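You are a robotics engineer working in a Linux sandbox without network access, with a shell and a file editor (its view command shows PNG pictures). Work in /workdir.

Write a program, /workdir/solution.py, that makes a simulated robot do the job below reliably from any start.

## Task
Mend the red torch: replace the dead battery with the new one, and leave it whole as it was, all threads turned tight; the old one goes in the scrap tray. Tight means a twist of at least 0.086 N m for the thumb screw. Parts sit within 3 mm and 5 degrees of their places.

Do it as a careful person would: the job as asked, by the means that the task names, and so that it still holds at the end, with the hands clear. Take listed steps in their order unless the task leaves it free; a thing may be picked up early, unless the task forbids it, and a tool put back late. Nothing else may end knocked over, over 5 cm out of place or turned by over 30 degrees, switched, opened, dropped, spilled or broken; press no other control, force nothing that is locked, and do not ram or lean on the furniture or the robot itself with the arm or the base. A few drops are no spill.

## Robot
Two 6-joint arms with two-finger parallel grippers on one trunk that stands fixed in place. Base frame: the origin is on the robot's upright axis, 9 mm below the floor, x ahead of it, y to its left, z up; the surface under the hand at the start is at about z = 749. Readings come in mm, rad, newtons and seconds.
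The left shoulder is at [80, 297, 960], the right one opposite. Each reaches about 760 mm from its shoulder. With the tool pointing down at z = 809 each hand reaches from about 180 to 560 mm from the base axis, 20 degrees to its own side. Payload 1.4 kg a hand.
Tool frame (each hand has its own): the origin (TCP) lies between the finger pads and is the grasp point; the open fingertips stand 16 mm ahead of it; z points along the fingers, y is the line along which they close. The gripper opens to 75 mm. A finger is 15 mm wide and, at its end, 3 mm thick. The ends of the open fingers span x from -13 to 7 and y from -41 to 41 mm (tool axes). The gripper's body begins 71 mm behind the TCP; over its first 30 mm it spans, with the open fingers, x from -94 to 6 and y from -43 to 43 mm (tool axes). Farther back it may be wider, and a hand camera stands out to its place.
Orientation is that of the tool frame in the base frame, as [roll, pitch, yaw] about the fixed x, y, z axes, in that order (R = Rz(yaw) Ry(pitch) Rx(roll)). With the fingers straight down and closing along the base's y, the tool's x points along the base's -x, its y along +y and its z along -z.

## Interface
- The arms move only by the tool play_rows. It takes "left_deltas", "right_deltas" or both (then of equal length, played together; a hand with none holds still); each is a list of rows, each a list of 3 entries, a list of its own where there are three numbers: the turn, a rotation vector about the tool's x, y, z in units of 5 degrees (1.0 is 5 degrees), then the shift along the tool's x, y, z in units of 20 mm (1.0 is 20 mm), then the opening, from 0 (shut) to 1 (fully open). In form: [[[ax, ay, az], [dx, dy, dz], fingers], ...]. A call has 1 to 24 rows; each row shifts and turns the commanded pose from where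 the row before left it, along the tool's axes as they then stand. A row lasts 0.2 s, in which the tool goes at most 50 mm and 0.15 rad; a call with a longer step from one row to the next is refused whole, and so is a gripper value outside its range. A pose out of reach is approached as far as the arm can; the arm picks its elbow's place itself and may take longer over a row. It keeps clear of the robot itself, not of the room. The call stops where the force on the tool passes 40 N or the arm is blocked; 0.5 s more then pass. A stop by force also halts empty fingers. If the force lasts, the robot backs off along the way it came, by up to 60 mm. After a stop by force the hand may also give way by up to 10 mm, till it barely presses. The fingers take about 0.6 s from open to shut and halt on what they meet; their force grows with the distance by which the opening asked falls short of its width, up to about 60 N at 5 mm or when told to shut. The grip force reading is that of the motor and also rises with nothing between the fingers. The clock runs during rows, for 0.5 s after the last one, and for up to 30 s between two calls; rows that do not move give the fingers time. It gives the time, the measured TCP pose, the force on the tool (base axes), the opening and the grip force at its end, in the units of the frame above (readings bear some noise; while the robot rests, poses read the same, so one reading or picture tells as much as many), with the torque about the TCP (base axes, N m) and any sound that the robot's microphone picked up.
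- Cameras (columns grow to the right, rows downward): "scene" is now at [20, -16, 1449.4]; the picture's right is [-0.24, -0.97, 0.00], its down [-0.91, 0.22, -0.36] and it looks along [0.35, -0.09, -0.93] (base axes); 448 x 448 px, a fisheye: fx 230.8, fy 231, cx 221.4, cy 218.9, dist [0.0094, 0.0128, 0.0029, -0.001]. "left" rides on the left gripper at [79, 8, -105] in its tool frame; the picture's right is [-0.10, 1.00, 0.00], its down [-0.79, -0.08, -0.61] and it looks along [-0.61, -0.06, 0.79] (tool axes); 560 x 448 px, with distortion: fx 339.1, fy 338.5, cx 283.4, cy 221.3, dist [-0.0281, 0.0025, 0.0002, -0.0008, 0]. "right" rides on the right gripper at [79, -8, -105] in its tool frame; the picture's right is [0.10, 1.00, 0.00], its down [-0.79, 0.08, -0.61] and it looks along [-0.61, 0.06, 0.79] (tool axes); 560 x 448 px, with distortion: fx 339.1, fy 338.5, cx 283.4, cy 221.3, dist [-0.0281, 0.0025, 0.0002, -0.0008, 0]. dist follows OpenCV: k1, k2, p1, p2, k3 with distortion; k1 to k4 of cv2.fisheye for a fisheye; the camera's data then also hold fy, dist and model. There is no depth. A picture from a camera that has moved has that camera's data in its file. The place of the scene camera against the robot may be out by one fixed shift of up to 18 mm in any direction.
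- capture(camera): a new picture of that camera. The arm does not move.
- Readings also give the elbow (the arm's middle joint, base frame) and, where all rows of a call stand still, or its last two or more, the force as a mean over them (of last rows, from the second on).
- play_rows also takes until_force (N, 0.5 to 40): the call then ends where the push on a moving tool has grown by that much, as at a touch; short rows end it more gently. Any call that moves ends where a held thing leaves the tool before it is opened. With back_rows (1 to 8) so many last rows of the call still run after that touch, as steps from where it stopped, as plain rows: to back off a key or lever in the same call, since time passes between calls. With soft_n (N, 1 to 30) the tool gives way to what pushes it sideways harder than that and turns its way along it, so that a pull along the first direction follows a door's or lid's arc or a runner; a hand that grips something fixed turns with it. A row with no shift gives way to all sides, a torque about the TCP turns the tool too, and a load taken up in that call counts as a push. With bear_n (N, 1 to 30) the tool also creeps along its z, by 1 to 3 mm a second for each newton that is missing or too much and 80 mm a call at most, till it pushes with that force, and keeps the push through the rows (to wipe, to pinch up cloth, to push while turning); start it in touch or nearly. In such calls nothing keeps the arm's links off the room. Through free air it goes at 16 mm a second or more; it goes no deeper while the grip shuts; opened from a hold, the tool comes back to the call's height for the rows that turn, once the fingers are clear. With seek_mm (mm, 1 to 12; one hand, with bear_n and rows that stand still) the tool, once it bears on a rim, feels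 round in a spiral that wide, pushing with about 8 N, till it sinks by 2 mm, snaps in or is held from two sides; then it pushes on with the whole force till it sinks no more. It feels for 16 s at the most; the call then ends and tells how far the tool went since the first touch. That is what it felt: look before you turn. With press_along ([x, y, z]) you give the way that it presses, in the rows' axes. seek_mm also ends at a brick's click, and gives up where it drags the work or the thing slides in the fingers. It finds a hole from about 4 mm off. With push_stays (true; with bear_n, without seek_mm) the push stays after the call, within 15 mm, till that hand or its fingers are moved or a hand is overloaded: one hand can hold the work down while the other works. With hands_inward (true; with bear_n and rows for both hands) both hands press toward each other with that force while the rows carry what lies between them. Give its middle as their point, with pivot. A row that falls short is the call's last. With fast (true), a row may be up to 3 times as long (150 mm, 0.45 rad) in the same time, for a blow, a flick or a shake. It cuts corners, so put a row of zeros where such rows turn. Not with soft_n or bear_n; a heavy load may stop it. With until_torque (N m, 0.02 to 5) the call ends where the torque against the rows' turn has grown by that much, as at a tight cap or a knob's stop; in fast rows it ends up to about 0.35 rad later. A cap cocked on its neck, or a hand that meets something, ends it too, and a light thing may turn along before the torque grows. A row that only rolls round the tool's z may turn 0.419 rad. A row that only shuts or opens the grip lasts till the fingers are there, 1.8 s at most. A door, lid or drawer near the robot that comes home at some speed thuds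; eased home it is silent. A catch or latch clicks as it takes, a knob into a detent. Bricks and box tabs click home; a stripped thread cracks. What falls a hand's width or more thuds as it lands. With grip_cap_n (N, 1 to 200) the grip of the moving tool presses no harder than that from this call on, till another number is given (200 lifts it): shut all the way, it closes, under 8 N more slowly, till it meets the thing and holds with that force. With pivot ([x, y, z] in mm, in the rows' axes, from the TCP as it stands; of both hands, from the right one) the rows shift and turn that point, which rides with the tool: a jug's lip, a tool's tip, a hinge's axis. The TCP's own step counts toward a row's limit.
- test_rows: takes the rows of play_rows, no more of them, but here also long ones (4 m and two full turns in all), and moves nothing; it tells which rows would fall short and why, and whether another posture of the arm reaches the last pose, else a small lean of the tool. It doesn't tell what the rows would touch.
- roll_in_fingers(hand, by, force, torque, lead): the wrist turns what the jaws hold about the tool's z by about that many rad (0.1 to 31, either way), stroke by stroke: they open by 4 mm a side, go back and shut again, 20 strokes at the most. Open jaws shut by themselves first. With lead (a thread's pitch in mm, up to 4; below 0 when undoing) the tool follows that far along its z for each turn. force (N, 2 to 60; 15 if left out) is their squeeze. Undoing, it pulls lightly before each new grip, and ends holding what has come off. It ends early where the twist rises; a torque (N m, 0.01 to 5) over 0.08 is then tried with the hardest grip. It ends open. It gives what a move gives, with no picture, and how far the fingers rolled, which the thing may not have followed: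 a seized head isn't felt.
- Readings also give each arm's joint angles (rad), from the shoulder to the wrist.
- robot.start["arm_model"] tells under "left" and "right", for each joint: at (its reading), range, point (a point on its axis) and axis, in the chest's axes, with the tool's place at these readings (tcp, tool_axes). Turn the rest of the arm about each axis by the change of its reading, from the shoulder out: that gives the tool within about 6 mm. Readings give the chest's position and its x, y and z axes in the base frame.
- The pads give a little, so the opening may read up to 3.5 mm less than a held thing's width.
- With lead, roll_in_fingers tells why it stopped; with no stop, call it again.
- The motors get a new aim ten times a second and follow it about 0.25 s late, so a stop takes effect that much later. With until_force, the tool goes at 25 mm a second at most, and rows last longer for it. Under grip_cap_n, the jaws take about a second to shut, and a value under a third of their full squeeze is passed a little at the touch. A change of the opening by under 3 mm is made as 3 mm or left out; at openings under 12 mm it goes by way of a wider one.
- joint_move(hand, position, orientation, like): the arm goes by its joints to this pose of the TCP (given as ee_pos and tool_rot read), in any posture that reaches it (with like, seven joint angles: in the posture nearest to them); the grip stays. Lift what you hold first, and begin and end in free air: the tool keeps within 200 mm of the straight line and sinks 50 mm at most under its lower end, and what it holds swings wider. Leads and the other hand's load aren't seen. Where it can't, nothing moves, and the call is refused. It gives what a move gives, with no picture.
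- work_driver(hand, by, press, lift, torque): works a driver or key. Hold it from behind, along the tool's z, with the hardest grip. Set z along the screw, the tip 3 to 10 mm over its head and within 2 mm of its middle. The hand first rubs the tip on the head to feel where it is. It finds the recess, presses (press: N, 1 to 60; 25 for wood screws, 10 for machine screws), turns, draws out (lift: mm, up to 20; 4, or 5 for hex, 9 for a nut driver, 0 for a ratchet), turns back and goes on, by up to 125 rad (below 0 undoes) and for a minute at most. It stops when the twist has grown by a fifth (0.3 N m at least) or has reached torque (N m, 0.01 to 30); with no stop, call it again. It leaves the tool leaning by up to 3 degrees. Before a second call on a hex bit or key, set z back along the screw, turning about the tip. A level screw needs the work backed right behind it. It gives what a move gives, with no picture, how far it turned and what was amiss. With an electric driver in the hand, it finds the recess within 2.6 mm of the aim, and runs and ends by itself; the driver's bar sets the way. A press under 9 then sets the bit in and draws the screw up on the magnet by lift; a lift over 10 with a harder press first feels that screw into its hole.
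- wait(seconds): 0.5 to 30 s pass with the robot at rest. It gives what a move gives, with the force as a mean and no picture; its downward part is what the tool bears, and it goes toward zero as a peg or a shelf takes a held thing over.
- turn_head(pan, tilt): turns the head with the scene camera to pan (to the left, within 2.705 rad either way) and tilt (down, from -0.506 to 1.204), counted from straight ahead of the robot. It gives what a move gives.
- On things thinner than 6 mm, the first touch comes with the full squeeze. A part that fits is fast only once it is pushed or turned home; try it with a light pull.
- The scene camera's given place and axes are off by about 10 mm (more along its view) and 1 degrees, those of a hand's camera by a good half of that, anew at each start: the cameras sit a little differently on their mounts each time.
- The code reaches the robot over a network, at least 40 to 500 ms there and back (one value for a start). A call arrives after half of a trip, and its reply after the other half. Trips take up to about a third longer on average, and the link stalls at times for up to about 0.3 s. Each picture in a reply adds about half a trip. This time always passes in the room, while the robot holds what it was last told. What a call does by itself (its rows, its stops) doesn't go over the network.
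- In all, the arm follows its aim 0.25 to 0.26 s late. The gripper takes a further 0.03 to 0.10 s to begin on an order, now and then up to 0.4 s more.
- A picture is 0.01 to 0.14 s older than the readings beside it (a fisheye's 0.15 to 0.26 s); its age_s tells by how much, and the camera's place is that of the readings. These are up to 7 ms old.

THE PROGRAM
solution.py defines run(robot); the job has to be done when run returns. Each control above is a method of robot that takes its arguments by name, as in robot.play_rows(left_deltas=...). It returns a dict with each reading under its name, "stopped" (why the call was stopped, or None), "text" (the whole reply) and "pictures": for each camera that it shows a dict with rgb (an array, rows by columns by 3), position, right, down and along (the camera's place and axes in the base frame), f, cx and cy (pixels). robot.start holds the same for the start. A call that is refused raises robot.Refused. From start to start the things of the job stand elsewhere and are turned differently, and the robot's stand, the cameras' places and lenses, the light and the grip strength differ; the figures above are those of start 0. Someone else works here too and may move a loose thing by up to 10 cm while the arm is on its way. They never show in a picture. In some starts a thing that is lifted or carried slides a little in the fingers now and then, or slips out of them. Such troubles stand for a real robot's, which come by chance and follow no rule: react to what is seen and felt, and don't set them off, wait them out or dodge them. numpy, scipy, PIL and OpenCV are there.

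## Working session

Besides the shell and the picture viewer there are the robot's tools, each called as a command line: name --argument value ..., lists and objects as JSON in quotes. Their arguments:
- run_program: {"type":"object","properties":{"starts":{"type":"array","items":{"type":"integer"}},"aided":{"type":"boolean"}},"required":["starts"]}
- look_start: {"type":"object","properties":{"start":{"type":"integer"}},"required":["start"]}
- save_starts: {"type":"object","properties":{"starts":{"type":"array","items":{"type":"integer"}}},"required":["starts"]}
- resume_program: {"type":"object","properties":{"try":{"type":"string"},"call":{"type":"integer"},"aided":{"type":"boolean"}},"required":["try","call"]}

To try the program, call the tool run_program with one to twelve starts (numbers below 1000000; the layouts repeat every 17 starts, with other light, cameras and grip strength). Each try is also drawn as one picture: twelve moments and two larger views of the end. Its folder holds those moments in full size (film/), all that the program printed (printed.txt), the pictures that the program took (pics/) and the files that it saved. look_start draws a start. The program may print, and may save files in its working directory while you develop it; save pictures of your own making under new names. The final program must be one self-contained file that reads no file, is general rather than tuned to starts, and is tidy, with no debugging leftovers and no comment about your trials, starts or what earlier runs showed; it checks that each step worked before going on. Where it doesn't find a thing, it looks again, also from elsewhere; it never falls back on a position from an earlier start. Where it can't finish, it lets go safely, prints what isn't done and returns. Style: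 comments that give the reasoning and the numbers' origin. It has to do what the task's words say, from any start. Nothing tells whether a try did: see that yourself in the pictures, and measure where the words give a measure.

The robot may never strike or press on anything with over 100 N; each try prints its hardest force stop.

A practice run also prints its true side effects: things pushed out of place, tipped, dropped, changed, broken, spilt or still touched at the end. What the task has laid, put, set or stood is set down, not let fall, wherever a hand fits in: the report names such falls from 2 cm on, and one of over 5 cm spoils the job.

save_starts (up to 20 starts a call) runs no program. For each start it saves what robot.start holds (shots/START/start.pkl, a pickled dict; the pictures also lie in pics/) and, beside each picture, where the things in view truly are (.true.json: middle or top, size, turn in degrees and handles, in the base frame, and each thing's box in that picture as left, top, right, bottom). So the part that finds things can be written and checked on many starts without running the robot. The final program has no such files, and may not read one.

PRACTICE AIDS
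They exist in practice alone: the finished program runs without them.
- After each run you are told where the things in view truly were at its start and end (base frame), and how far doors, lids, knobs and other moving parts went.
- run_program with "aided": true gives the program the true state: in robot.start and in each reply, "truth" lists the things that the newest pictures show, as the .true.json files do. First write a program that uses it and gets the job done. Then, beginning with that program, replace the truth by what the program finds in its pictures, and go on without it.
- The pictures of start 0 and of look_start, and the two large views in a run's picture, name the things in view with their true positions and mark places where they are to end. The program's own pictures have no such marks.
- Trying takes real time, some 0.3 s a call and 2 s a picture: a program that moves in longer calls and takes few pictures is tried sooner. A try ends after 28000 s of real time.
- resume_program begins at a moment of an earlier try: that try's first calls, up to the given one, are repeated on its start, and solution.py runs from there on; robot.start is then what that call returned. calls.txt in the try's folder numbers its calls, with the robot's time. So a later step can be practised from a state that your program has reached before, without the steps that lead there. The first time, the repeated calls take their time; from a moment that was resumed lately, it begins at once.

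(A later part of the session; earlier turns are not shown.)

```bash
cd /workdir; wc src/*.py; cat src/10_geometry.py src/25_models.py
```

```text
   98   330  2277 src/10_geometry.py
   66   560  3584 src/15_kinematics.py
  107   643  5288 src/20_shapes.py
  148  1304  8536 src/25_models.py
  297  2100 17055 src/30_pictures.py
  185  1225  9905 src/40_belief.py
  230  1339 11067 src/50_arms.py
  162   976  7905 src/55_seeing.py
  105   769  5848 src/60_planning.py
  144   718  6038 src/70_handling.py
  139   704  6365 src/80_screws.py
   93   394  3368 src/85_opening.py
   26   103  1008 src/87_closing.py
 1800 11165 88244 total
import functools
import itertools
from typing import NamedTuple

import cv2
import numpy as np
from scipy.spatial import ConvexHull
from scipy.spatial.transform import Rotation

# ---------------------------------------------------------------------------------------------
# Poses are 4 x 4 matrices, lengths are mm, angles are degrees unless a name says otherwise.
# ---------------------------------------------------------------------------------------------

DEG = np.pi / 180
UP = np.array([0.0, 0.0, 1.0])


def shift(x=0.0, y=0.0, z=0.0):
    T = np.eye(4)
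    T[:3, 3] = x, y, z
    return T


def turn(axis, degrees):
    i, j = {"x": (1, 2), "y": (2, 0), "z": (0, 1)}[axis]
    T = np.eye(4)
    T[i, i] = T[j, j] = np.cos(degrees * DEG)
    T[j, i] = np.sin(degrees * DEG)
    T[i, j] = -T[j, i]
    return T


def inv(T):
    out = np.eye(4)
    out[:3, :3] = T[:3, :3].T
    out[:3, 3] = -T[:3, :3].T @ T[:3, 3]
    return out


def from_vector(v):
    """The pose of six numbers: a shift in mm and a rotation vector in degrees."""
    T = shift(*v[:3])
    T[:3, :3] = cv2.Rodrigues(np.asarray(v[3:6], float) * DEG)[0]
    return T


def to_vector(T):
    return np.r_[T[:3, 3], Rotation.from_matrix(T[:3, :3]).as_rotvec() / DEG]


def apply(T, points):
    return np.asarray(points, float) @ T[:3, :3].T + T[:3, 3]


def between(A, B, share):
    """A pose on the straight way from A to B."""
    T = A @ from_vector(np.r_[0, 0, 0, to_vector(inv(A) @ B)[3:] * share])
    T[:3, 3] += (B[:3, 3] - A[:3, 3]) * share
    return T


def line(A, B, mm, degrees):
    """The straight way from A to B in steps no longer than given."""
    v = to_vector(inv(A) @ B)
    n = int(max(norm(v[:3]) / mm, norm(v[3:]) / degrees)) + 1
    return [between(A, B, (k + 1) / n) for k in range(n)]


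def raised(T, height):
    return shift(0, 0, height) @ T


def bearing(v):
    return np.arctan2(v[1], v[0]) / DEG


def yaw_of(T):
    return bearing(T[:, 0])


def lean_of(T):
    return np.arccos(np.clip(T[2, 2], -1, 1)) / DEG


def wrap(degrees):
    return (degrees + 180) % 360 - 180


def norm(v):
    return np.linalg.norm(v, axis=-1)


def unit(v):
    return v / (norm(v)[..., None] + 1e-12)


def ramp(v, zero, one):
    return np.clip((v - zero) / (one - zero), 0, 1)
# ---------------------------------------------------------------------------------------------
# The gripper and the things of the job. Dimensions were measured from many-view pictures.
# ---------------------------------------------------------------------------------------------

BOTH = np.array([-1.0, 1.0])


def camera_mount(hand):
    """The stated place of a hand camera in its tool frame."""
    s = SIDE[hand]
    right, along = unit(np.array([-0.0978 * s, 0.9952, 0])), unit(np.array([-0.6091, -0.0598 * s, 0.7908]))
    T = shift(79.26, 7.03, -103.7) if hand == "left" else shift(79.62, -7.62, -104.95)
    T[:3, :3] = Rotation.from_matrix(np.c_[right, np.cross(along, right), along]).as_matrix()
    return T


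def finger(with_rack):
    """One finger, its pad at y = 0 and its back toward +y. One of the two carries a rack on
    the camera's side."""
    kink = [(5.8, 0.33, -9.4), (-33.2, 0.9, -16.1), (-33.2, 5.9, -16.1), (6.87, 7.03, -12.4)]
    tip = [(x, y + t, z) for x, y, z in ((5.8, 0, 16), (-4.95, 0, 16), (-15.3, -0.2, 4)) for t in (0, 2.78)]
    back = [(6.7, 22.73, -50.1), (4.7, 24.43, -60.7)] if with_rack else [(6.8, 24.62, -54.3), (6.9, 24.54, -62.4)]
    out = [Solid(tip + kink, DARK), Solid(kink + back + [(5.8, 1, -61), (-75, 3.5, -63), (-75, 23.5, -63)], DARK)]
    if with_rack:
        out += [box((1.57, 7.95), (-33, 22), (-64.82, -72), DARK), box((-20, 9), (-36.5, 26), (-66, -80), UNSURE, 0)]
    return out


@functools.lru_cache(maxsize=None)
def gripper(hand, opening, with_edges):
    solids = [box((-94, 0.18), 42.6 * BOTH, (-71.03, -110), DARK)]
    for s in (1, -1):
        solids += [Solid((f.points + [0, opening / 2 + 0.41, 0]) * [1, s, 1], f.colour, f.outline)
                   for f in finger(s == SIDE[hand])]
    if not with_edges:
        solids = [Solid(f.points + 0.5 * np.sign(f.points - f.points.mean(0)), UNSURE, 0) for f in solids]
    return Shape(solids)


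@functools.lru_cache(maxsize=None)
def hand_points(hand, opening):
    """Points on the whole hand, from the fingertips to the wrist, for keeping it clear of things."""
    points = []
    for z in (16, 10, 4, -4, -12, -22, -34, -44, -52, -65):
        back, thickness = np.interp(z, (-52, -35, -16, 16), (-94, -55, -33, -5)), np.interp(z, (-50, -12, 4), (24, 7, 3))
        points += [(x, s * (opening / 2 + y), z) for x in np.linspace(back, 6, int(2 - back / 25))
                   for y in (0, thickness) for s in BOTH]
    points += itertools.product(np.linspace(-94, 6, 5), np.linspace(-43, 43, 4), (-71, -95))
    points += [(u - 44, v, z) for u, v in ring(30, 8) for z in (-130, -165, -200)]
    points += [(x, 0, -120) for x in (5, 30, 55)]  # the camera's rod, then its housing
    return np.vstack([points, apply(camera_mount(hand), box(11 * BOTH, 11 * BOTH, (-30, -4), DARK).points)])


# Middle and radius of balls round wrist, camera, gripper and fingers. They keep ahead of the
# robot's chest (base frame) and short of the wall at the bench's end (cradle's frame).
HAND_BALLS = np.array([(*WRIST, 62), (85, 0, -125, 36), (-50, 0, -80, 58), (0, 0, -10, 50)])
CHEST_X, WALL_X = 148, 352
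HAND_ROOM = Shape([box((-110, 110), 70 * BOTH, (-280, 20), DARK)])  # in the tool frame

# The torch's frame lies in the plane where its two halves meet, on its axis and half way along
# it: x toward the lens, y toward the handle, z up.
SPLIT = 39.9  # the height of that plane over the table


def arch(x, half_width, height, corner):
    a = np.linspace(0, np.pi / 2, 7)
    return [(x, s * (half_width - corner + corner * np.cos(t)), height - corner + corner * np.sin(t))
            for s in BOTH for t in a] + [(x, s * half_width, 0) for s in BOTH]


def half_case():
    arches = [arch(-114, 27.9, 27.7, 11.7), arch(49.6, 27.9, 27.7, 11.7), arch(66.4, 31.1, 31.1, 31.1),
              arch(98.5, 38.6, 38.6, 38.6), arch(113.5, 38.8, 38.8, 38.8)]
    handle = ([(-100.5, 24), (-88.2, 24), (-86.1, 56), (-88.1, 67.6), (-98.5, 62.5)],
              [(-88.1, 56), (18.2, 56), (18.2, 67.6), (-88.1, 67.6)],
              [(33.3, 24), (48.7, 24), (24.3, 64.5), (18.2, 67.6), (13.8, 56)])
    return ([Solid(a + b, RED) for a, b in zip(arches, arches[1:])]
            + [prism(outline, (1.5, 9.2), RED) for outline in handle])


def battery_shape(colour, *extra):
    return Shape([box((-45.6, 33), 21.8 * BOTH, (0, 28.5), colour, 1, 1), box((33, 45.6), 21.8 * BOTH, (0, 28.5), DARK),
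                  *extra])


COVER_TOP, BLOCK_TOP = 27.7, 29.5
SCREWS = {"front screw": shift(40, 0, -4.7), "rear screw": shift(-102, 0, -4.7)}  # their tips when tight
SOCKETS = {"front screw": shift(25, 0, 3), "rear screw": shift(-25, 0, 3)}  # and when they stand in the block
COVER = Shape(half_case() + [box((-32.3, 24.3), 15.2 * BOTH, (26.7, 27.8), PALE)]  # the window
              + [hole(*T[:2, 3], 2.5, COVER_TOP) for T in SCREWS.values()]
              + [box(-36 + s * np.array([26.5, 29]), (56, 68), (0, 13), RED, 0) for s in BOTH])
BODY = Shape([Solid(s.points * [1, 1, -1], RED) for s in half_case()] + [
    box((16, 36), (-30, -20), (-12, -3), UNSURE, 0),  # the switch
    Solid([(x, u, v) for x, r in ((60, 17), (80, 29), (100, 36), (114, 37)) for u, v in ring(r, 12)],
          UNSURE, 0),  # the reflector mirrors whatever is near
    box((-95.3, -81), 14 * BOTH, (-1, 12.5), RED, 0),  # the keeper's pillar and its two cheeks
    box((-95.3, -81), (11.5, 14), (12, 16.5), UNSURE, 0), box((-95.3, -81), (-11.5, -14), (12, 16.5), UNSURE, 0),
    box((14.3, 26.9), 21.2 * BOTH, (-1, 12.4), RED, 1, 1),  # the bulkhead with its white + and -
    box((17.1, 24.3), (16.3, 18.4), (12, 12.6), PALE), box((19.6, 21.7), (13.8, 21), (12, 12.6), PALE),
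    box((17.3, 23.9), (-16.3, -13), (12, 12.6), PALE)])
CRADLE = Shape([box((-125.9, 44), 40.7 * BOTH, (0, 15.9), WOOD, 1, 1),
                box((-125.9, -114.4), 29.5 * BOTH, (15.9, 28.9), WOOD, 1, 1)]
               + [box(xs, (29.5 * s, 40.7 * s), (15.9, 28.9), WOOD, 1, 1)
                  for s in BOTH for xs in ((-125.9, -83.8), (5.9, 44))])
BLOCK = Shape([box(40 * BOTH, 15 * BOTH, (0, BLOCK_TOP), WOOD, 1, 1)]
              + [hole(*T[:2, 3], 2.8, BLOCK_TOP) for T in SOCKETS.values()])
SCREW = Shape([post(0, 0, 8.85, (44.9, 45), METAL), post(0, 0, 8.85, (36, 44.9), MIRROR, 0.7),
               post(0, 0, 2, (0, 36), MIRROR, 0.7, corners=12)])
CLIP = Shape([box(25.85 * BOTH, 8.85 * BOTH, (0, 21), DARK, 1, 0.5)])
LAMP = Shape([box(26.5 * BOTH, 17 * BOTH, (0, 8.2), PALE, 1, 1)] + [hole(20.5, 10 * s, 2.13, 8.2) for s in BOTH])
KEEPER = Shape([box(18.1 * BOTH, 11 * BOTH, (0, 9.2), DARK, 1, 0.5), post(-11.3, 0, 2.8, (8, 9.3), UNSURE, 0, corners=12)])
BATTERY = battery_shape(YELLOW)
DEAD_BATTERY = battery_shape(DARK, box((26, 47), (0, 23), (24, 31), UNSURE, 0))  # a crust on one terminal
TRAY = Shape([prism([(u + 59 * np.sign(u), v + 36.5 * np.sign(v)) for u, v in ring(7, 16)], (0, 24.6), METAL, 1, 1)])


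def placed(shape, T):
    return [Solid(apply(T, s.points), s.colour, s.outline, s.creases) for s in shape.solids]


SCREWS = {"front screw": shift(40, 0, -4.7), "rear screw": shift(-102, 0, -4.7)}  # their tips when tight
CLIP_SEAT = shift(-36, 62, -8)
WHOLE_TORCH = Shape(CRADLE.solids + [solid for shape, T in ((BODY, shift()), (COVER, shift()), (CLIP, CLIP_SEAT),
                                                           *((SCREW, T) for T in SCREWS.values()))
                                     for solid in placed(shape, shift(0, 0, SPLIT) @ T)])


class Part(NamedTuple):
    """A part's frame lies in the middle of its foot. The jaws close along its y."""
    shape: Shape
    seat: np.ndarray  # its place in the torch's frame
    width: float
    weight: float  # N
    squeeze: float  # N
    grip: tuple  # x and z of the fingertips, chosen so that they clear the torch at the seat
    parking: tuple  # about where it waits on the bench
    offsets: tuple = (0,)  # how far short of 'grip' a stretched arm may take it


BATTERY_SEAT = shift(-34.2, 0, -17.1)
PARTS = {
    "cover": Part(COVER, shift(), 55.8, 1.5, 30, (0, 5), (-180, -150)),
    "lamp": Part(LAMP, shift(-0.2, 0, 12.7), 33.8, 0.2, 30, (8, 2.5), (-195, 30)),
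    "keeper": Part(KEEPER, shift(-77.6, 0, 13.2), 21.6, 0.1, 40, (5, 2.5), (-195, -30)),
    "dead battery": Part(DEAD_BATTERY, BATTERY_SEAT, 43.6, 2.8, 50, (0, 19), (30, -140), (0, 12, 24, 33)),
    "new battery": Part(BATTERY, BATTERY_SEAT, 43.6, 2.8, 50, (0, 19), (30, -140), (0, 12, 24, 33)),
    **{name: Part(SCREW, T, 17, 0.1, 25, (0, 37), (-195, 0)) for name, T in SCREWS.items()},
}
```

```bash
cd /workdir; cat src/40_belief.py
```

```text
# ---------------------------------------------------------------------------------------------
# What the robot believes: one Kalman filter over its own errors and the poses of the things
# ---------------------------------------------------------------------------------------------

def adjoint(T):
    """Carries a small motion (mm, degrees) from the frame T to the frame that T is given in."""
    A = np.zeros((6, 6))
    A[:3, :3] = A[3:, 3:] = T[:3, :3]
    A[:3, 3:] = np.cross(T[:3, 3], T[:3, :3].T).T * DEG
    return A


def spread(mm, degrees):
    return np.r_[np.broadcast_to(mm, 3), np.broadcast_to(degrees, 3)].astype(float)


class Belief:
    """A tree of frames with one joint covariance. A hand's frame hangs on its arm, whose true
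    joint angles are the read ones plus an offset, a sag under the hand's weight and a trim that
    shifts the tool. Every picture therefore also calibrates the arm that took it."""

    PLAY = spread(0.6, 0.18)  # what that arm model leaves over: backlash and reading noise

    def __init__(self):
        self.value, self.parent, self.index, self.shape = {}, {}, {}, {}
        self.cov = np.zeros((0, 0))
        self.read, self.opening, self.load = {}, {}, dict.fromkeys(SIDE, 0.0)
        self.put("cradle", np.eye(4), spread(0, 0))
        for hand in SIDE:
            self.put(hand + " offsets", np.zeros(6), [0.7, 0.7, 0.8, 3.2, 3, 3])
            self.put(hand + " sag", np.array([0, 0.05, 0.2, 0.65, 1, 0]), [0, 0.08, 0.1, 0.2, 0.6, 0])
            self.put(hand + " trim", np.array([4.0, 0, 3, 0, 0, 0]), spread(6, 0))
            self.put(hand, np.eye(4), self.PLAY)
            self.put(hand + " camera", camera_mount(hand), spread([3.5, 3.5, 6], 0.35), hand)
            # The trim about cancels the offsets where the tool points down straight ahead.
            tie, trim = np.eye(len(self.cov)), self.index[hand + " trim"].start
            tie[trim:trim + 3, self.index[hand + " offsets"]] = -jacobian(hand, [0, 15, 100, 65, 90, 0])[:3]
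            self.cov = tie @ self.cov @ tie.T

    def put(self, name, value, sigma, parent=None):
        """Forgets all about a frame and starts it anew."""
        if name not in self.index:
            self.index[name] = slice(len(self.cov), len(self.cov) + 6)
            self.cov = np.pad(self.cov, (0, 6))
        self.value[name], self.parent[name] = value, parent
        self.cov[self.index[name]] = self.cov[:, self.index[name]] = 0
        self.loosen(name, sigma)

    def loosen(self, name, sigma, about=np.eye(4)):
        """Makes a frame less certain, along and round the axes of 'about', which is given in it."""
        i = self.index[name]
        self.cov[i, i] += adjoint(about) @ np.diag(np.square(sigma) + 1e-6) @ adjoint(about).T

    def attach(self, name, parent, sigma):
        self.put(name, self.pose(name, parent), sigma, parent)

    def take_reading(self, hand, T, opening):
        step = to_vector(inv(self.read.get(hand, T)) @ T)
        way = norm(step[:3]) + 3 * norm(step[3:])
        if way > 0.05:
            # The play found at one place holds less the farther the hand goes from there.
            kept, i = 0.85 * np.exp(-way / 120), self.index[hand]
            self.value[hand] = from_vector(kept * to_vector(self.value[hand]))
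            self.cov[i] *= kept
            self.cov[:, i] *= kept
            self.loosen(hand, self.PLAY * np.sqrt(1 - kept ** 2))
        self.read[hand], self.opening[hand] = T, opening

    def burden(self, hand, q):
        """The joints' torques from the hand's weight, some 13 N just below the wrist, and its load."""
        return -13 * torques(hand, q, WRIST + 35 * UP)[:, 2] - self.load[hand] * torques(hand, q, TIP * UP)[:, 2]

    def misreading(self, hand, q):
        """True less read joint angles, and how that changes with the filter's state."""
        trim = np.linalg.solve(jacobian(hand, q), np.diag([1.0, 1, 1, 0, 0, 0]))
        error, J = trim @ self.value[hand + " trim"], np.zeros((6, len(self.cov)))
        # Toward full stretch the trim fades, as it moves no joint by more than 10 degrees.
        k = np.abs(error).argmax()
        if abs(error[k]) > 10:
            fade = 10 / abs(error[k])
            error, trim = fade * error, fade * (trim - np.outer(error / error[k], trim[k]))
        J[:, self.index[hand + " trim"]] = trim
        for term, slope in ((" offsets", np.eye(6)), (" sag", np.diag(self.burden(hand, q)))):
            error += slope @ self.value[hand + term]
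            J[:, self.index[hand + term]] = slope
        return error, J

    def arm(self, hand):
        """Where the tool is by its reading, before play, and the Jacobian of that."""
        q = inverse(hand, self.read[hand], 1)[0]
        error, J = self.misreading(hand, q)
        T, points, axes = forward(hand, q + error)
        return T @ inv(forward(hand, q)[0]) @ self.read[hand], np.c_[np.cross(points, axes) * DEG, axes].T @ J

    def locate(self, name):
        """A frame's pose in the base frame, and how it moves there with the filter's state."""
        if name is None:
            return np.eye(4), np.zeros((6, len(self.cov)))
        T, J = self.arm(name) if name in SIDE else self.locate(self.parent[name])
        T = T @ self.value[name]
        J[:, self.index[name]] = adjoint(T)
        return T, J

    def pose(self, name, frame="cradle"):
        """The torch's cradle is fixed to the bench, so all work is planned in its frame."""
        return inv(self.locate(frame)[0]) @ self.locate(name)[0]

    def relative(self, name, frame):
        """The pose in another frame, and its Jacobian in the thing's own axes."""
        (T, J), (F, JF) = self.locate(name), self.locate(frame)
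        return inv(F) @ T, adjoint(inv(T)) @ (J - JF)

    def sigma(self, name, frame):
        J = self.relative(name, frame)[1]
        return np.sqrt(np.diag(J @ self.cov @ J.T))

    def rides_on(self, name, carriers):
        return name is not None and (name in carriers or self.rides_on(self.parent[name], carriers))

    def skin(self, name, frame):
        """Points on a thing and on all that rides on it."""
        return np.vstack([apply(self.pose(other, frame), shape.skin)
                          for other, shape in self.shape.items() if self.rides_on(other, [name])])

    def scene(self, view, without=()):
        """The hands and the things, but for those named, each with its pose seen from 'view'."""
        shapes = {**self.shape, **{hand: gripper(hand, round(self.opening[hand]), False) for hand in SIDE}}
        return [(shape, inv(view) @ self.pose(name)) for name, shape in shapes.items() if name not in without]

    def fit(self, picture, names, enough=0.45, shapes=None, near=None):
        """Fits the named things to a picture, from the poses 'near' if given. Returns the share
        of their edges that it shows, and learns from it only if that is enough."""
        shapes = shapes or [self.shape[name] for name in names]
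        poses, jacobians = zip(*(self.relative(name, picture.camera) for name in names))
        # Only the things' poses before the camera are searched. The rest of the state follows
        # by its correlation with them.
        J = np.vstack(jacobians)
        root = np.linalg.cholesky(J @ self.cov @ J.T + 1e-6 * np.eye(len(J)))

        def whitened(goals):
            rest = [to_vector(inv(self.pose(name, picture.camera)) @ T) for name, T in zip(names, goals)]
            return np.linalg.solve(root.T @ root + 0.01 * np.eye(len(J)), root.T @ np.concatenate(rest))

        match = Match(picture, shapes, poses, root, self.scene(self.pose(picture.camera), names), near and whitened(near))
        share = match.share * (ramp(match.filling(), 0.3, 0.6) if len(names) == 1 and match.share else 1)
        dev_fit(self, picture, names, match, root @ match.z, share, enough)  #DEV
        if share >= enough:
            gain = np.linalg.solve(root, J @ self.cov).T
            self.cov = self.cov - gain @ (np.eye(len(J)) - np.linalg.inv(match.information)) @ gain.T
            self.cov = (self.cov + self.cov.T) / 2
            self.correct(gain @ match.z)
            # A large correction is not quite linear: a second step lands on the fitted poses.
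            self.correct(gain @ whitened(match.poses))
        return share

    def refit(self, picture, name, guesses, sigma, about=np.eye(4), enough=0.5):
        """Fits a thing from several guesses at its pose in its parent's frame, and keeps the best."""
        parent, old = self.parent[name], (self.value[name], self.cov.copy())

        def share(guess, enough=np.inf):
            self.put(name, guess, spread(0.1, 0.1), parent)
            self.loosen(name, sigma, about)
            return self.fit(picture, [name], enough)

        if share(max(guesses, key=share), enough) >= enough:
            return True
        self.value[name], self.cov = old
        return False

    def correct(self, step):
        for name, i in self.index.items():
            old = self.value[name]
            self.value[name] = old + step[i] if old.ndim == 1 else old @ from_vector(step[i])


def detect(picture, view, shape, region, others, doubt, count=5):
    """Matches of a shape on a plane, the best first. 'doubt' is the spread of a first guess."""
    matches = [Match(picture, [shape], [view @ T], np.diag(doubt), others)
               for T in likely_places(picture, view, shape, region, others, count)]
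    for match in matches:
        # A few edges fit anywhere, so a shape that is mostly hidden counts for less.
        whole = len(Edges(picture, shape, match.poses[0], [(shape, match.poses[0])]))
        shown = picture.shows(picture.project(apply(match.poses[0], shape.skin))).mean()
        match.share *= ramp(match.filling(), 0.45, 0.8) * ramp(shown * match.count / (whole + 1), 0.1, 0.6)
    return sorted(matches, key=lambda match: -match.share)
```

```bash
cd /workdir; cat src/50_arms.py src/55_seeing.py
```

```text
# ---------------------------------------------------------------------------------------------
# Moving the arms
# ---------------------------------------------------------------------------------------------

class Trouble(Exception):
    """A step did not work out."""


class Space:
    """The things that a hand has to keep clear of: all but those named and what rides on them."""

    def __init__(self, belief, without):
        self.things = [(shape, inv(belief.pose(name)))
                       for name, shape in belief.shape.items() if not belief.rides_on(name, without)]

    def gap(self, points):
        return min((shape.gap(apply(T, points)) for shape, T in self.things), default=40)


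class Arm:
    """One arm. It is told true poses in the cradle's frame and commands what leads there. Its
    joints are springs, so a push is set by how far the command lies beyond the tool."""

    def __init__(self, rig, hand):
        self.rig, self.hand, self.belief = rig, hand, rig.belief
        self.command = self.read  # rows count from the last commanded pose
        self.jaws = FULL_OPENING
        self.lag = np.zeros(6)  # degrees by which the joints lately came to rest off their command
        self.lead = np.zeros(6)  # degrees by which they were last sent further against friction
        self.intent = self.pose, 0 * UP  # the pose and the push last asked for
        self.held = None

    @property
    def read(self):
        return self.belief.read[self.hand]

    @property
    def pose(self):
        return self.belief.pose(self.hand)

    @property
    def base(self):
        return inv(self.belief.value["cradle"])

    @property
    def shoulder(self):
        return apply(self.base, shoulder(self.hand))

    @property
    def opening(self):
        return self.belief.opening[self.hand]

    @property
    def point(self):
        """What has to be in the right place, in the tool frame: the held part's foot or the fingertips."""
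        return self.belief.value[self.held][:3, 3] if self.held else TIP * UP

    def joints(self, T):
        # An elbow that is bent by less than 12 degrees gains only 3 mm of reach.
        return inverse(self.hand, inv(self.base) @ T @ inv(self.belief.value[self.hand]), 12)

    def room(self, T):
        """Degrees or mm left to the nearest limit, for one pose or many."""
        q, stretch = self.joints(T)
        q = np.stack([q, q - self.belief.value[self.hand + " offsets"]])  # true and as read
        balls = HAND_BALLS[:, :3] @ np.swapaxes(T[..., :3, :3], -1, -2) + T[..., None, :3, 3]
        gaps = np.minimum(apply(inv(self.base), balls)[..., 0] - CHEST_X, WALL_X - balls[..., 0]) - HAND_BALLS[:, 3]
        return np.min([np.minimum(q - JOINT_LOW, JOINT_HIGH - q).min((0, -1)), stretch, gaps.min(-1)], axis=0)

    def give(self, q):
        """The degrees that each joint gives way for each newton that the fingertips exert."""
        return torques(self.hand, q, TIP * UP) @ self.base[:3, :3].T / STIFFNESS[:, None]

    def aim(self, T, push):
        """The joint angles to command so that the tool exerts the force 'push' at T."""
        q = true = self.joints(T)[0]
        for _ in range(5):
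            error = self.belief.misreading(self.hand, q)[0]
            q = np.clip(true - error, JOINT_LOW, JOINT_HIGH)
            if norm(q + error - true) > 0.01:
                # A joint at its limit may cost the tool's direction, but not its place.
                reached = self.base @ forward(self.hand, q + error)[0] @ self.belief.value[self.hand]
                true = self.joints(shift(*apply(T, self.point) - apply(reached, self.point)) @ reached)[0]
        return q - self.lag + self.give(q) @ (push + self.belief.load[self.hand] * UP)

    def strain(self):
        """How far the joints lie behind their command beyond lag, friction and load, and their give."""
        q = inverse(self.hand, self.read)[0]
        give = self.give(q)
        behind = inverse(self.hand, self.command)[0] - q
        return behind + self.lag - self.lead - give[:, 2] * self.belief.load[self.hand], give

    @property
    def push(self):
        """The force that the tool exerts. The springs tell it far better than the motors do."""
        strain, give = self.strain()
        return np.linalg.lstsq(give, strain, rcond=None)[0]

    @property
    def twist(self):
        """The torque in N m that the tool exerts about its fingers' line."""
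        return abs(self.strain()[0][5]) * STIFFNESS[5]

    def play(self, steps, **options):
        """Plays rows through a list of (command, opening)."""
        limits = (140, 25) if options.get("fast") else (48, 8.5)  # just under a row's
        starts = [self.command] + [T for T, _ in steps]
        steps = [(P, jaws) for start, (T, jaws) in zip(starts, steps) for P in line(start, T, *limits)]
        for first in range(0, len(steps), 24):
            rows, last = [], self.command
            for T, jaws in steps[first:first + 24]:
                v = to_vector(inv(last) @ T).round(5)
                rows.append([(v[3:] / 5).tolist(), (v[:3] / 20).tolist(), float(jaws) / FULL_OPENING])
                last = T
            self.command = last  #DEV
            reply = self.rig.call("play_rows", **{self.hand + "_deltas": rows}, **options)
            self.command, self.jaws = last, jaws
            if reply["stopped"] or "out of reach" in reply["text"]:
                # The robot then counts from where the tool has got to.
                self.command, self.intent = self.read, (self.pose, 0 * UP)
                raise Trouble(f"the {self.hand} arm {reply['stopped'] or 'is out of reach'}")

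    def drive(self, points, **options):
        """Goes through a list of (pose, push, opening). Each joint is sent further by what
        friction holds it back."""
        steps, last, self.lead = [], inverse(self.hand, self.read)[0], np.zeros(6)
        for T, push, jaws in points:
            q = self.aim(T, push)
            self.lead, last = np.clip(self.lead + 2 * (q - last), -FRICTION, FRICTION), q
            steps.append((forward(self.hand, np.clip(q + self.lead, JOINT_LOW, JOINT_HIGH))[0],
                          self.jaws if jaws is None else jaws))
        self.intent = points[-1][:2]
        self.play(steps, **options)

    def follow(self, poses, jaws=None):
        """Moves through free air, and learns the joints' lag from where they come to rest."""
        self.drive([(T, 0 * UP, jaws) for T in poses])
        self.lag = np.clip(self.lag - 0.35 * self.strain()[0], -1, 1)

    def move(self, T, mm=25.0, jaws=None):
        self.follow(line(self.pose, T, mm, 7), jaws)

    def settle(self, T, within=0.8, tries=4):
        for _ in range(tries):
            miss = apply(self.pose - T, self.point)
            if norm(miss * [1, 1, 0.5]) < within:
                break
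            self.move(T, 12)

    def press(self, T, push, mm=6.0, jaws=None, **options):
        """Moves in touch with something, to T or as far toward it as the force 'push' gets."""
        start, before = self.intent
        n = len(line(start, T, mm, 3)) + int(3 * norm(push - before) / mm)  # the arm gives about 3 mm a newton
        self.drive([(between(start, T, k / n), before + (push - before) * k / n, jaws) for k in range(1, n + 1)], **options)

    def grip(self, jaws, force=None):
        self.play([(self.command, jaws)] * 2, **({} if force is None else {"grip_cap_n": force}))

    def travel(self, goal, jaws=None):
        """To 'goal' with all joints turning evenly, which keeps them in range, and lifted just
        enough to clear the things: what slips out on the way has little height to fall."""
        jaws = self.jaws if jaws is None else jaws
        space, base = Space(self.belief, [self.hand]), self.base
        points = [hand_points(self.hand, round(max(width, self.opening * bool(self.held)))) for width in (self.jaws, jaws)]
        points = np.vstack(points + ([self.belief.skin(self.held, self.hand)] if self.held else []))

        def lift(T):
            X = apply(T, points)
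            lowest = max(0, 42 - X[:, 2].min())  # over low things that have no model
            return next((h for h in lowest + np.arange(0, 150, 5) if space.gap(X + h * UP) > 16), 150)

        a, b = (inverse(self.hand, inv(base) @ T, 12)[0] for T in (self.pose, goal))
        n = int(max(np.abs(b - a).max() / 7, np.abs(b - a)[:3].max() / 4)) + 2
        way = [base @ forward(self.hand, q)[0] for q in np.linspace(a, b, n)]
        # Each lift begins a step early, lasts a step longer and then slopes off.
        apart = np.abs(np.arange(n)[:, None] - np.arange(n))
        lifts = (np.array([lift(T) for T in way]) - 20 * np.maximum(apart - 1, 0)).max(1)
        if lifts[0] > 12:
            self.move(raised(way[0], lifts[0]))
        self.follow([raised(T, h) for T, h in zip(way[1:-1], lifts[1:])] + [raised(goal, lifts[-1])]
                    + line(raised(goal, lifts[-1]), goal, 25, 7), jaws)

    def view(self, point, distance, pitch=0.0, swing=0.0):
        """A pose from which the camera sees a point just short of the fingertips."""
        yaw = bearing(point - self.shoulder) + swing
        poses = []
        for lean in np.arange(pitch, 56, 5):
            T = turn("z", -swing) @ pointing(yaw, lean) @ turn("z", -swing)
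            T = shift(*(point - apply(T @ camera_mount(self.hand), distance * unit(np.array([0, -0.25, 1]))))) @ T
            poses.append(raised(T, max(0, 130 - T[2, 3])))
        return poses[np.minimum(self.room(np.array(poses)), 8).argmax()]

    def look(self):
        return Picture(self.rig.call("capture", camera=self.hand)["pictures"][self.hand], self.hand)


class Rig:
    """The robot with its belief and with all that it has heard."""

    def __init__(self, robot):
        self.robot, self.readings, self.belief, self.sounds = robot, {}, Belief(), []
        self.note(robot.start)
        self.arms = self.left, self.right = Arm(self, "left"), Arm(self, "right")
        self.bench = Bench()

    def note(self, reply):
        self.readings.update(reply)
        if reply.get("heard"):
            self.sounds.append(str(reply["heard"]))
        for hand in SIDE:
            T = shift(*self.readings[hand + "_ee_pos"])
            T[:3, :3] = Rotation.from_euler("xyz", self.readings[hand + "_tool_rot"]).as_matrix()
            self.belief.take_reading(hand, T, self.readings[hand + "_opening"])

    def call(self, control, **arguments):
        try:
            reply = getattr(self.robot, control)(**arguments)
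        except self.robot.Refused as refusal:
            raise Trouble(f"{control} was refused: {refusal}") from refusal
        self.note(reply)
        dev_call(self, control, arguments, reply)  #DEV
        return reply

    def heard(self, sound):
        """Whether that sound has come since the last time of asking."""
        sounds, self.sounds = self.sounds, []
        return sound in " ".join(sounds)

    def other(self, arm):
        return self.right if arm is self.left else self.left
# ---------------------------------------------------------------------------------------------
# Finding the things and keeping track of them
# ---------------------------------------------------------------------------------------------

LYING = spread([1, 1, 0.3], [0.3, 0.3, 1])  # how well a thing just set down on the bench is known
SEATED = spread(0.05, 0.05)


class Bench:
    """Which points round the cradle have been seen to be bare bench."""

    def __init__(self):
        self.grid = np.stack(np.meshgrid(np.arange(-400, 301, 10.0), np.arange(-300, 131, 10.0), [0.0]), -1)[:, :, 0]
        self.votes = np.zeros(self.grid.shape[:2])
        self.kept = []  # outlines that are kept free for setting the batteries down on their way

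    def note(self, belief, picture):
        view = belief.pose(picture.camera)
        X = apply(inv(view), self.grid)
        pixels = picture.project(X)
        seen = picture.shows(pixels) & (X[..., 2] > 20)
        seen[seen] = np.isinf(cast(belief.scene(view), unit(X[seen]))[0])
        # Most of what lies near the cradle is bench. Shadows change its brightness but not its hue.
        near = seen & (norm(self.grid) < 220)
        if near.sum() > 100:
            colour = np.log(picture.sample(pixels) + 5)
            colour -= np.median(colour[near], axis=0)
            alike = (np.ptp(colour, axis=-1) < 0.14) & (np.abs(colour.mean(-1)) < 0.7)
            self.votes += seen * np.where(alike, 1, -1)

    def clearance(self, points, taken):
        """The distance from each point to the nearest that is taken or isn't known to be bare."""
        bare = np.pad(np.uint8(self.votes > 0), 1)

        def cells(p):
            cell = np.clip(np.rint((p - self.grid[0, 0])[..., :2] / 10) + 1, 0, np.array(bare.shape[::-1]) - 1)
            return cell[..., 1].astype(int), cell[..., 0].astype(int)

        bare[cells(taken)] = 0
        return 10 * cv2.distanceTransform(bare, cv2.DIST_L2, 5)[cells(points)]


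def add(belief, name, shape, T, sigma, parent="cradle"):
    belief.put(name, T, sigma, parent)
    belief.shape[name] = shape


def see(arm):
    """Takes a picture and fits the torch and what is fixed to the bench to it."""
    belief, picture = arm.belief, arm.look()
    names = ["cradle", "block"] + [name for name in ("body", "cover", "clip", *SCREWS) if belief.rides_on(name, ["body"])]
    if belief.fit(picture, names) < 0.45:
        # In a posture unlike those seen so far the arm may be further off than the filter expects.
        before = belief.cov.copy()
        belief.loosen(arm.hand, spread(6, 1))
        if belief.fit(picture, names, 0.55) < 0.55:
            belief.cov = before
    return picture


def jolted(belief):
    """The torch lies loose in its cradle: a touch can slide it along, or roll it a little."""
    belief.put("body", shift(belief.pose("body")[0, 3], 0, SPLIT), spread([2, 1, 0.1], [0.8, 0.1, 0.6]), "cradle")


def rest_pose(arm):
    """The arm drawn in, 275 mm from its shoulder and toward its own end of the bench."""
    toward = np.array([-300, 100, 0] if arm.hand == "left" else [200, -125, 0]) - arm.shoulder
    return shift(*(arm.shoulder[:2] + 275 * unit(toward[:2])), 240) @ pointing(bearing(toward), 15)


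def rest(arm):
    if norm((arm.pose - rest_pose(arm))[:3, 3]) > 30:
        arm.travel(rest_pose(arm), None if arm.held else FULL_OPENING)


def go(arm, T, jaws=None):
    """Travels with the other arm out of the way."""
    rest(arm.rig.other(arm))
    arm.travel(T, jaws)


def find_torch(rig):
    """Finds the torch in the hand cameras, swinging the arms about their shoulders if need be."""
    belief = rig.belief
    pictures = [Picture(rig.robot.start["pictures"][arm.hand], arm.hand) for arm in rig.arms]
    for arm, picture in zip(rig.arms, pictures):
        # The fingers in a picture tell how the camera sits on its mount.
        belief.fit(picture, [arm.hand], shapes=[gripper(arm.hand, arm.opening, True)])

    def views():
        yield from pictures[::-1]
        for swing, arm in itertools.product((25, -50, 25), rig.arms):
            arm.move(shift(*arm.shoulder) @ turn("z", swing) @ shift(*-arm.shoulder) @ arm.pose)
            yield arm.look()

    for picture in views():
        view = belief.pose(picture.camera)
        plane = inv(view) @ shift(0, 0, 740)  # the bench is within about 10 mm of that height
        match = detect(picture, plane, WHOLE_TORCH, ((200, 750), (-450, 500)), belief.scene(view),
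                       spread([6, 6, 10], [2, 2, 3]), 3)[0]
        if match.share > 0.68:  # other things reach 0.55 at most
            T = view @ match.poses[0]
            add(belief, "cradle", CRADLE, shift(*T[:3, 3]) @ turn("z", yaw_of(T)), spread(40, [0.05, 0.05, 10]), None)
            if belief.fit(picture, ["cradle"], shapes=[WHOLE_TORCH], near=match.poses) > 0.6:
                return
            del belief.shape["cradle"]
            belief.put("cradle", np.eye(4), spread(0, 0))
    raise Trouble("the torch is nowhere in sight")


def survey(rig):
    """Looks at the torch from several sides with each hand, which calibrates the arms."""
    belief = rig.belief
    find_torch(rig)
    add(belief, "body", BODY, shift(0, 0, SPLIT), spread([1, 1, 0.1], [0.5, 0.1, 0.5]))
    for name in ("cover", "lamp", "keeper", "dead battery"):
        add(belief, name, PARTS[name].shape, PARTS[name].seat, SEATED, "body")
    add(belief, "clip", CLIP, CLIP_SEAT, spread(0.3, 0.3), "cover")
    for name, T in SCREWS.items():
        add(belief, name, SCREW, T, spread(0.2, 0.1), "cover")
    # The block for the screws belongs to the same fixture as the cradle.
    add(belief, "block", BLOCK, shift(-209.5, 95, 0), spread([2, 2, 0.2], [0.1, 0.1, 1]))
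    rig.bench.note(belief, see(rig.left))
    rig.bench.note(belief, see(rig.right))
    for arm in rig.arms[::-1]:
        for point, distance, swing in (((-60, -90, 0), 360, -40), ((-90, -60, 0), 340, 35), ((-20, 0, 50), 210, 0)):
            go(arm, arm.view(np.array(point), distance, swing=swing))
            rig.bench.note(belief, see(arm))
        if belief.sigma("body", arm.hand)[:3].max() > 1.5:
            raise Trouble(f"the {arm.hand} camera can't make out the torch")


def spot(rig, picture, name, shape, around):
    """Searches a picture for a thing that lies on the bench within 250 mm of the pose 'around'."""
    belief = rig.belief
    view = belief.pose(picture.camera)
    riders = [other for other in belief.shape if belief.rides_on(other, [name])]
    x, y = around[:2, 3]
    matches = detect(picture, inv(view), shape, ((x - 250, x + 250), (y - 250, y + 250)), belief.scene(view, riders),
                     spread([4, 4, 2], [1, 1, 5]), 6)
    # Of the two ways round that look nearly alike, the one nearer to how it lay is likelier.
    match = max(matches, key=lambda m: m.share + 0.04 * (inv(around) @ view @ m.poses[0])[0, 0])
    dev_spot(name, [(m.share, view @ m.poses[0]) for m in matches])  #DEV
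    if match.share < 0.6:
        return False
    T = view @ match.poses[0]
    add(belief, name, shape, shift(*T[:2, 3]) @ turn("z", yaw_of(T)), LYING * [8, 8, 1, 1, 1, 4])
    return belief.fit(picture, [name], near=match.poses) > 0.5


def find(rig, name, shape, around):
    """Looks for a thing with both hands in turn, first round 'around' and then all over the bench."""
    elsewhere = [np.array([x, y, 0.0]) for x in (-220, 0, 200) for y in (-130, 110)]
    for point in [around[:3, 3]] + sorted(elsewhere, key=lambda p: norm(p - around[:3, 3])):
        for arm in sorted(rig.arms, key=lambda a: norm(a.shoulder - point)):
            T = arm.view(point, 320)
            if not arm.held and arm.room(T) > 0:
                go(arm, T, FULL_OPENING)
                if spot(rig, see(arm), name, shape, shift(*(point - around[:3, 3])) @ around):
                    return
    raise Trouble(f"the {name} is nowhere in sight")
```

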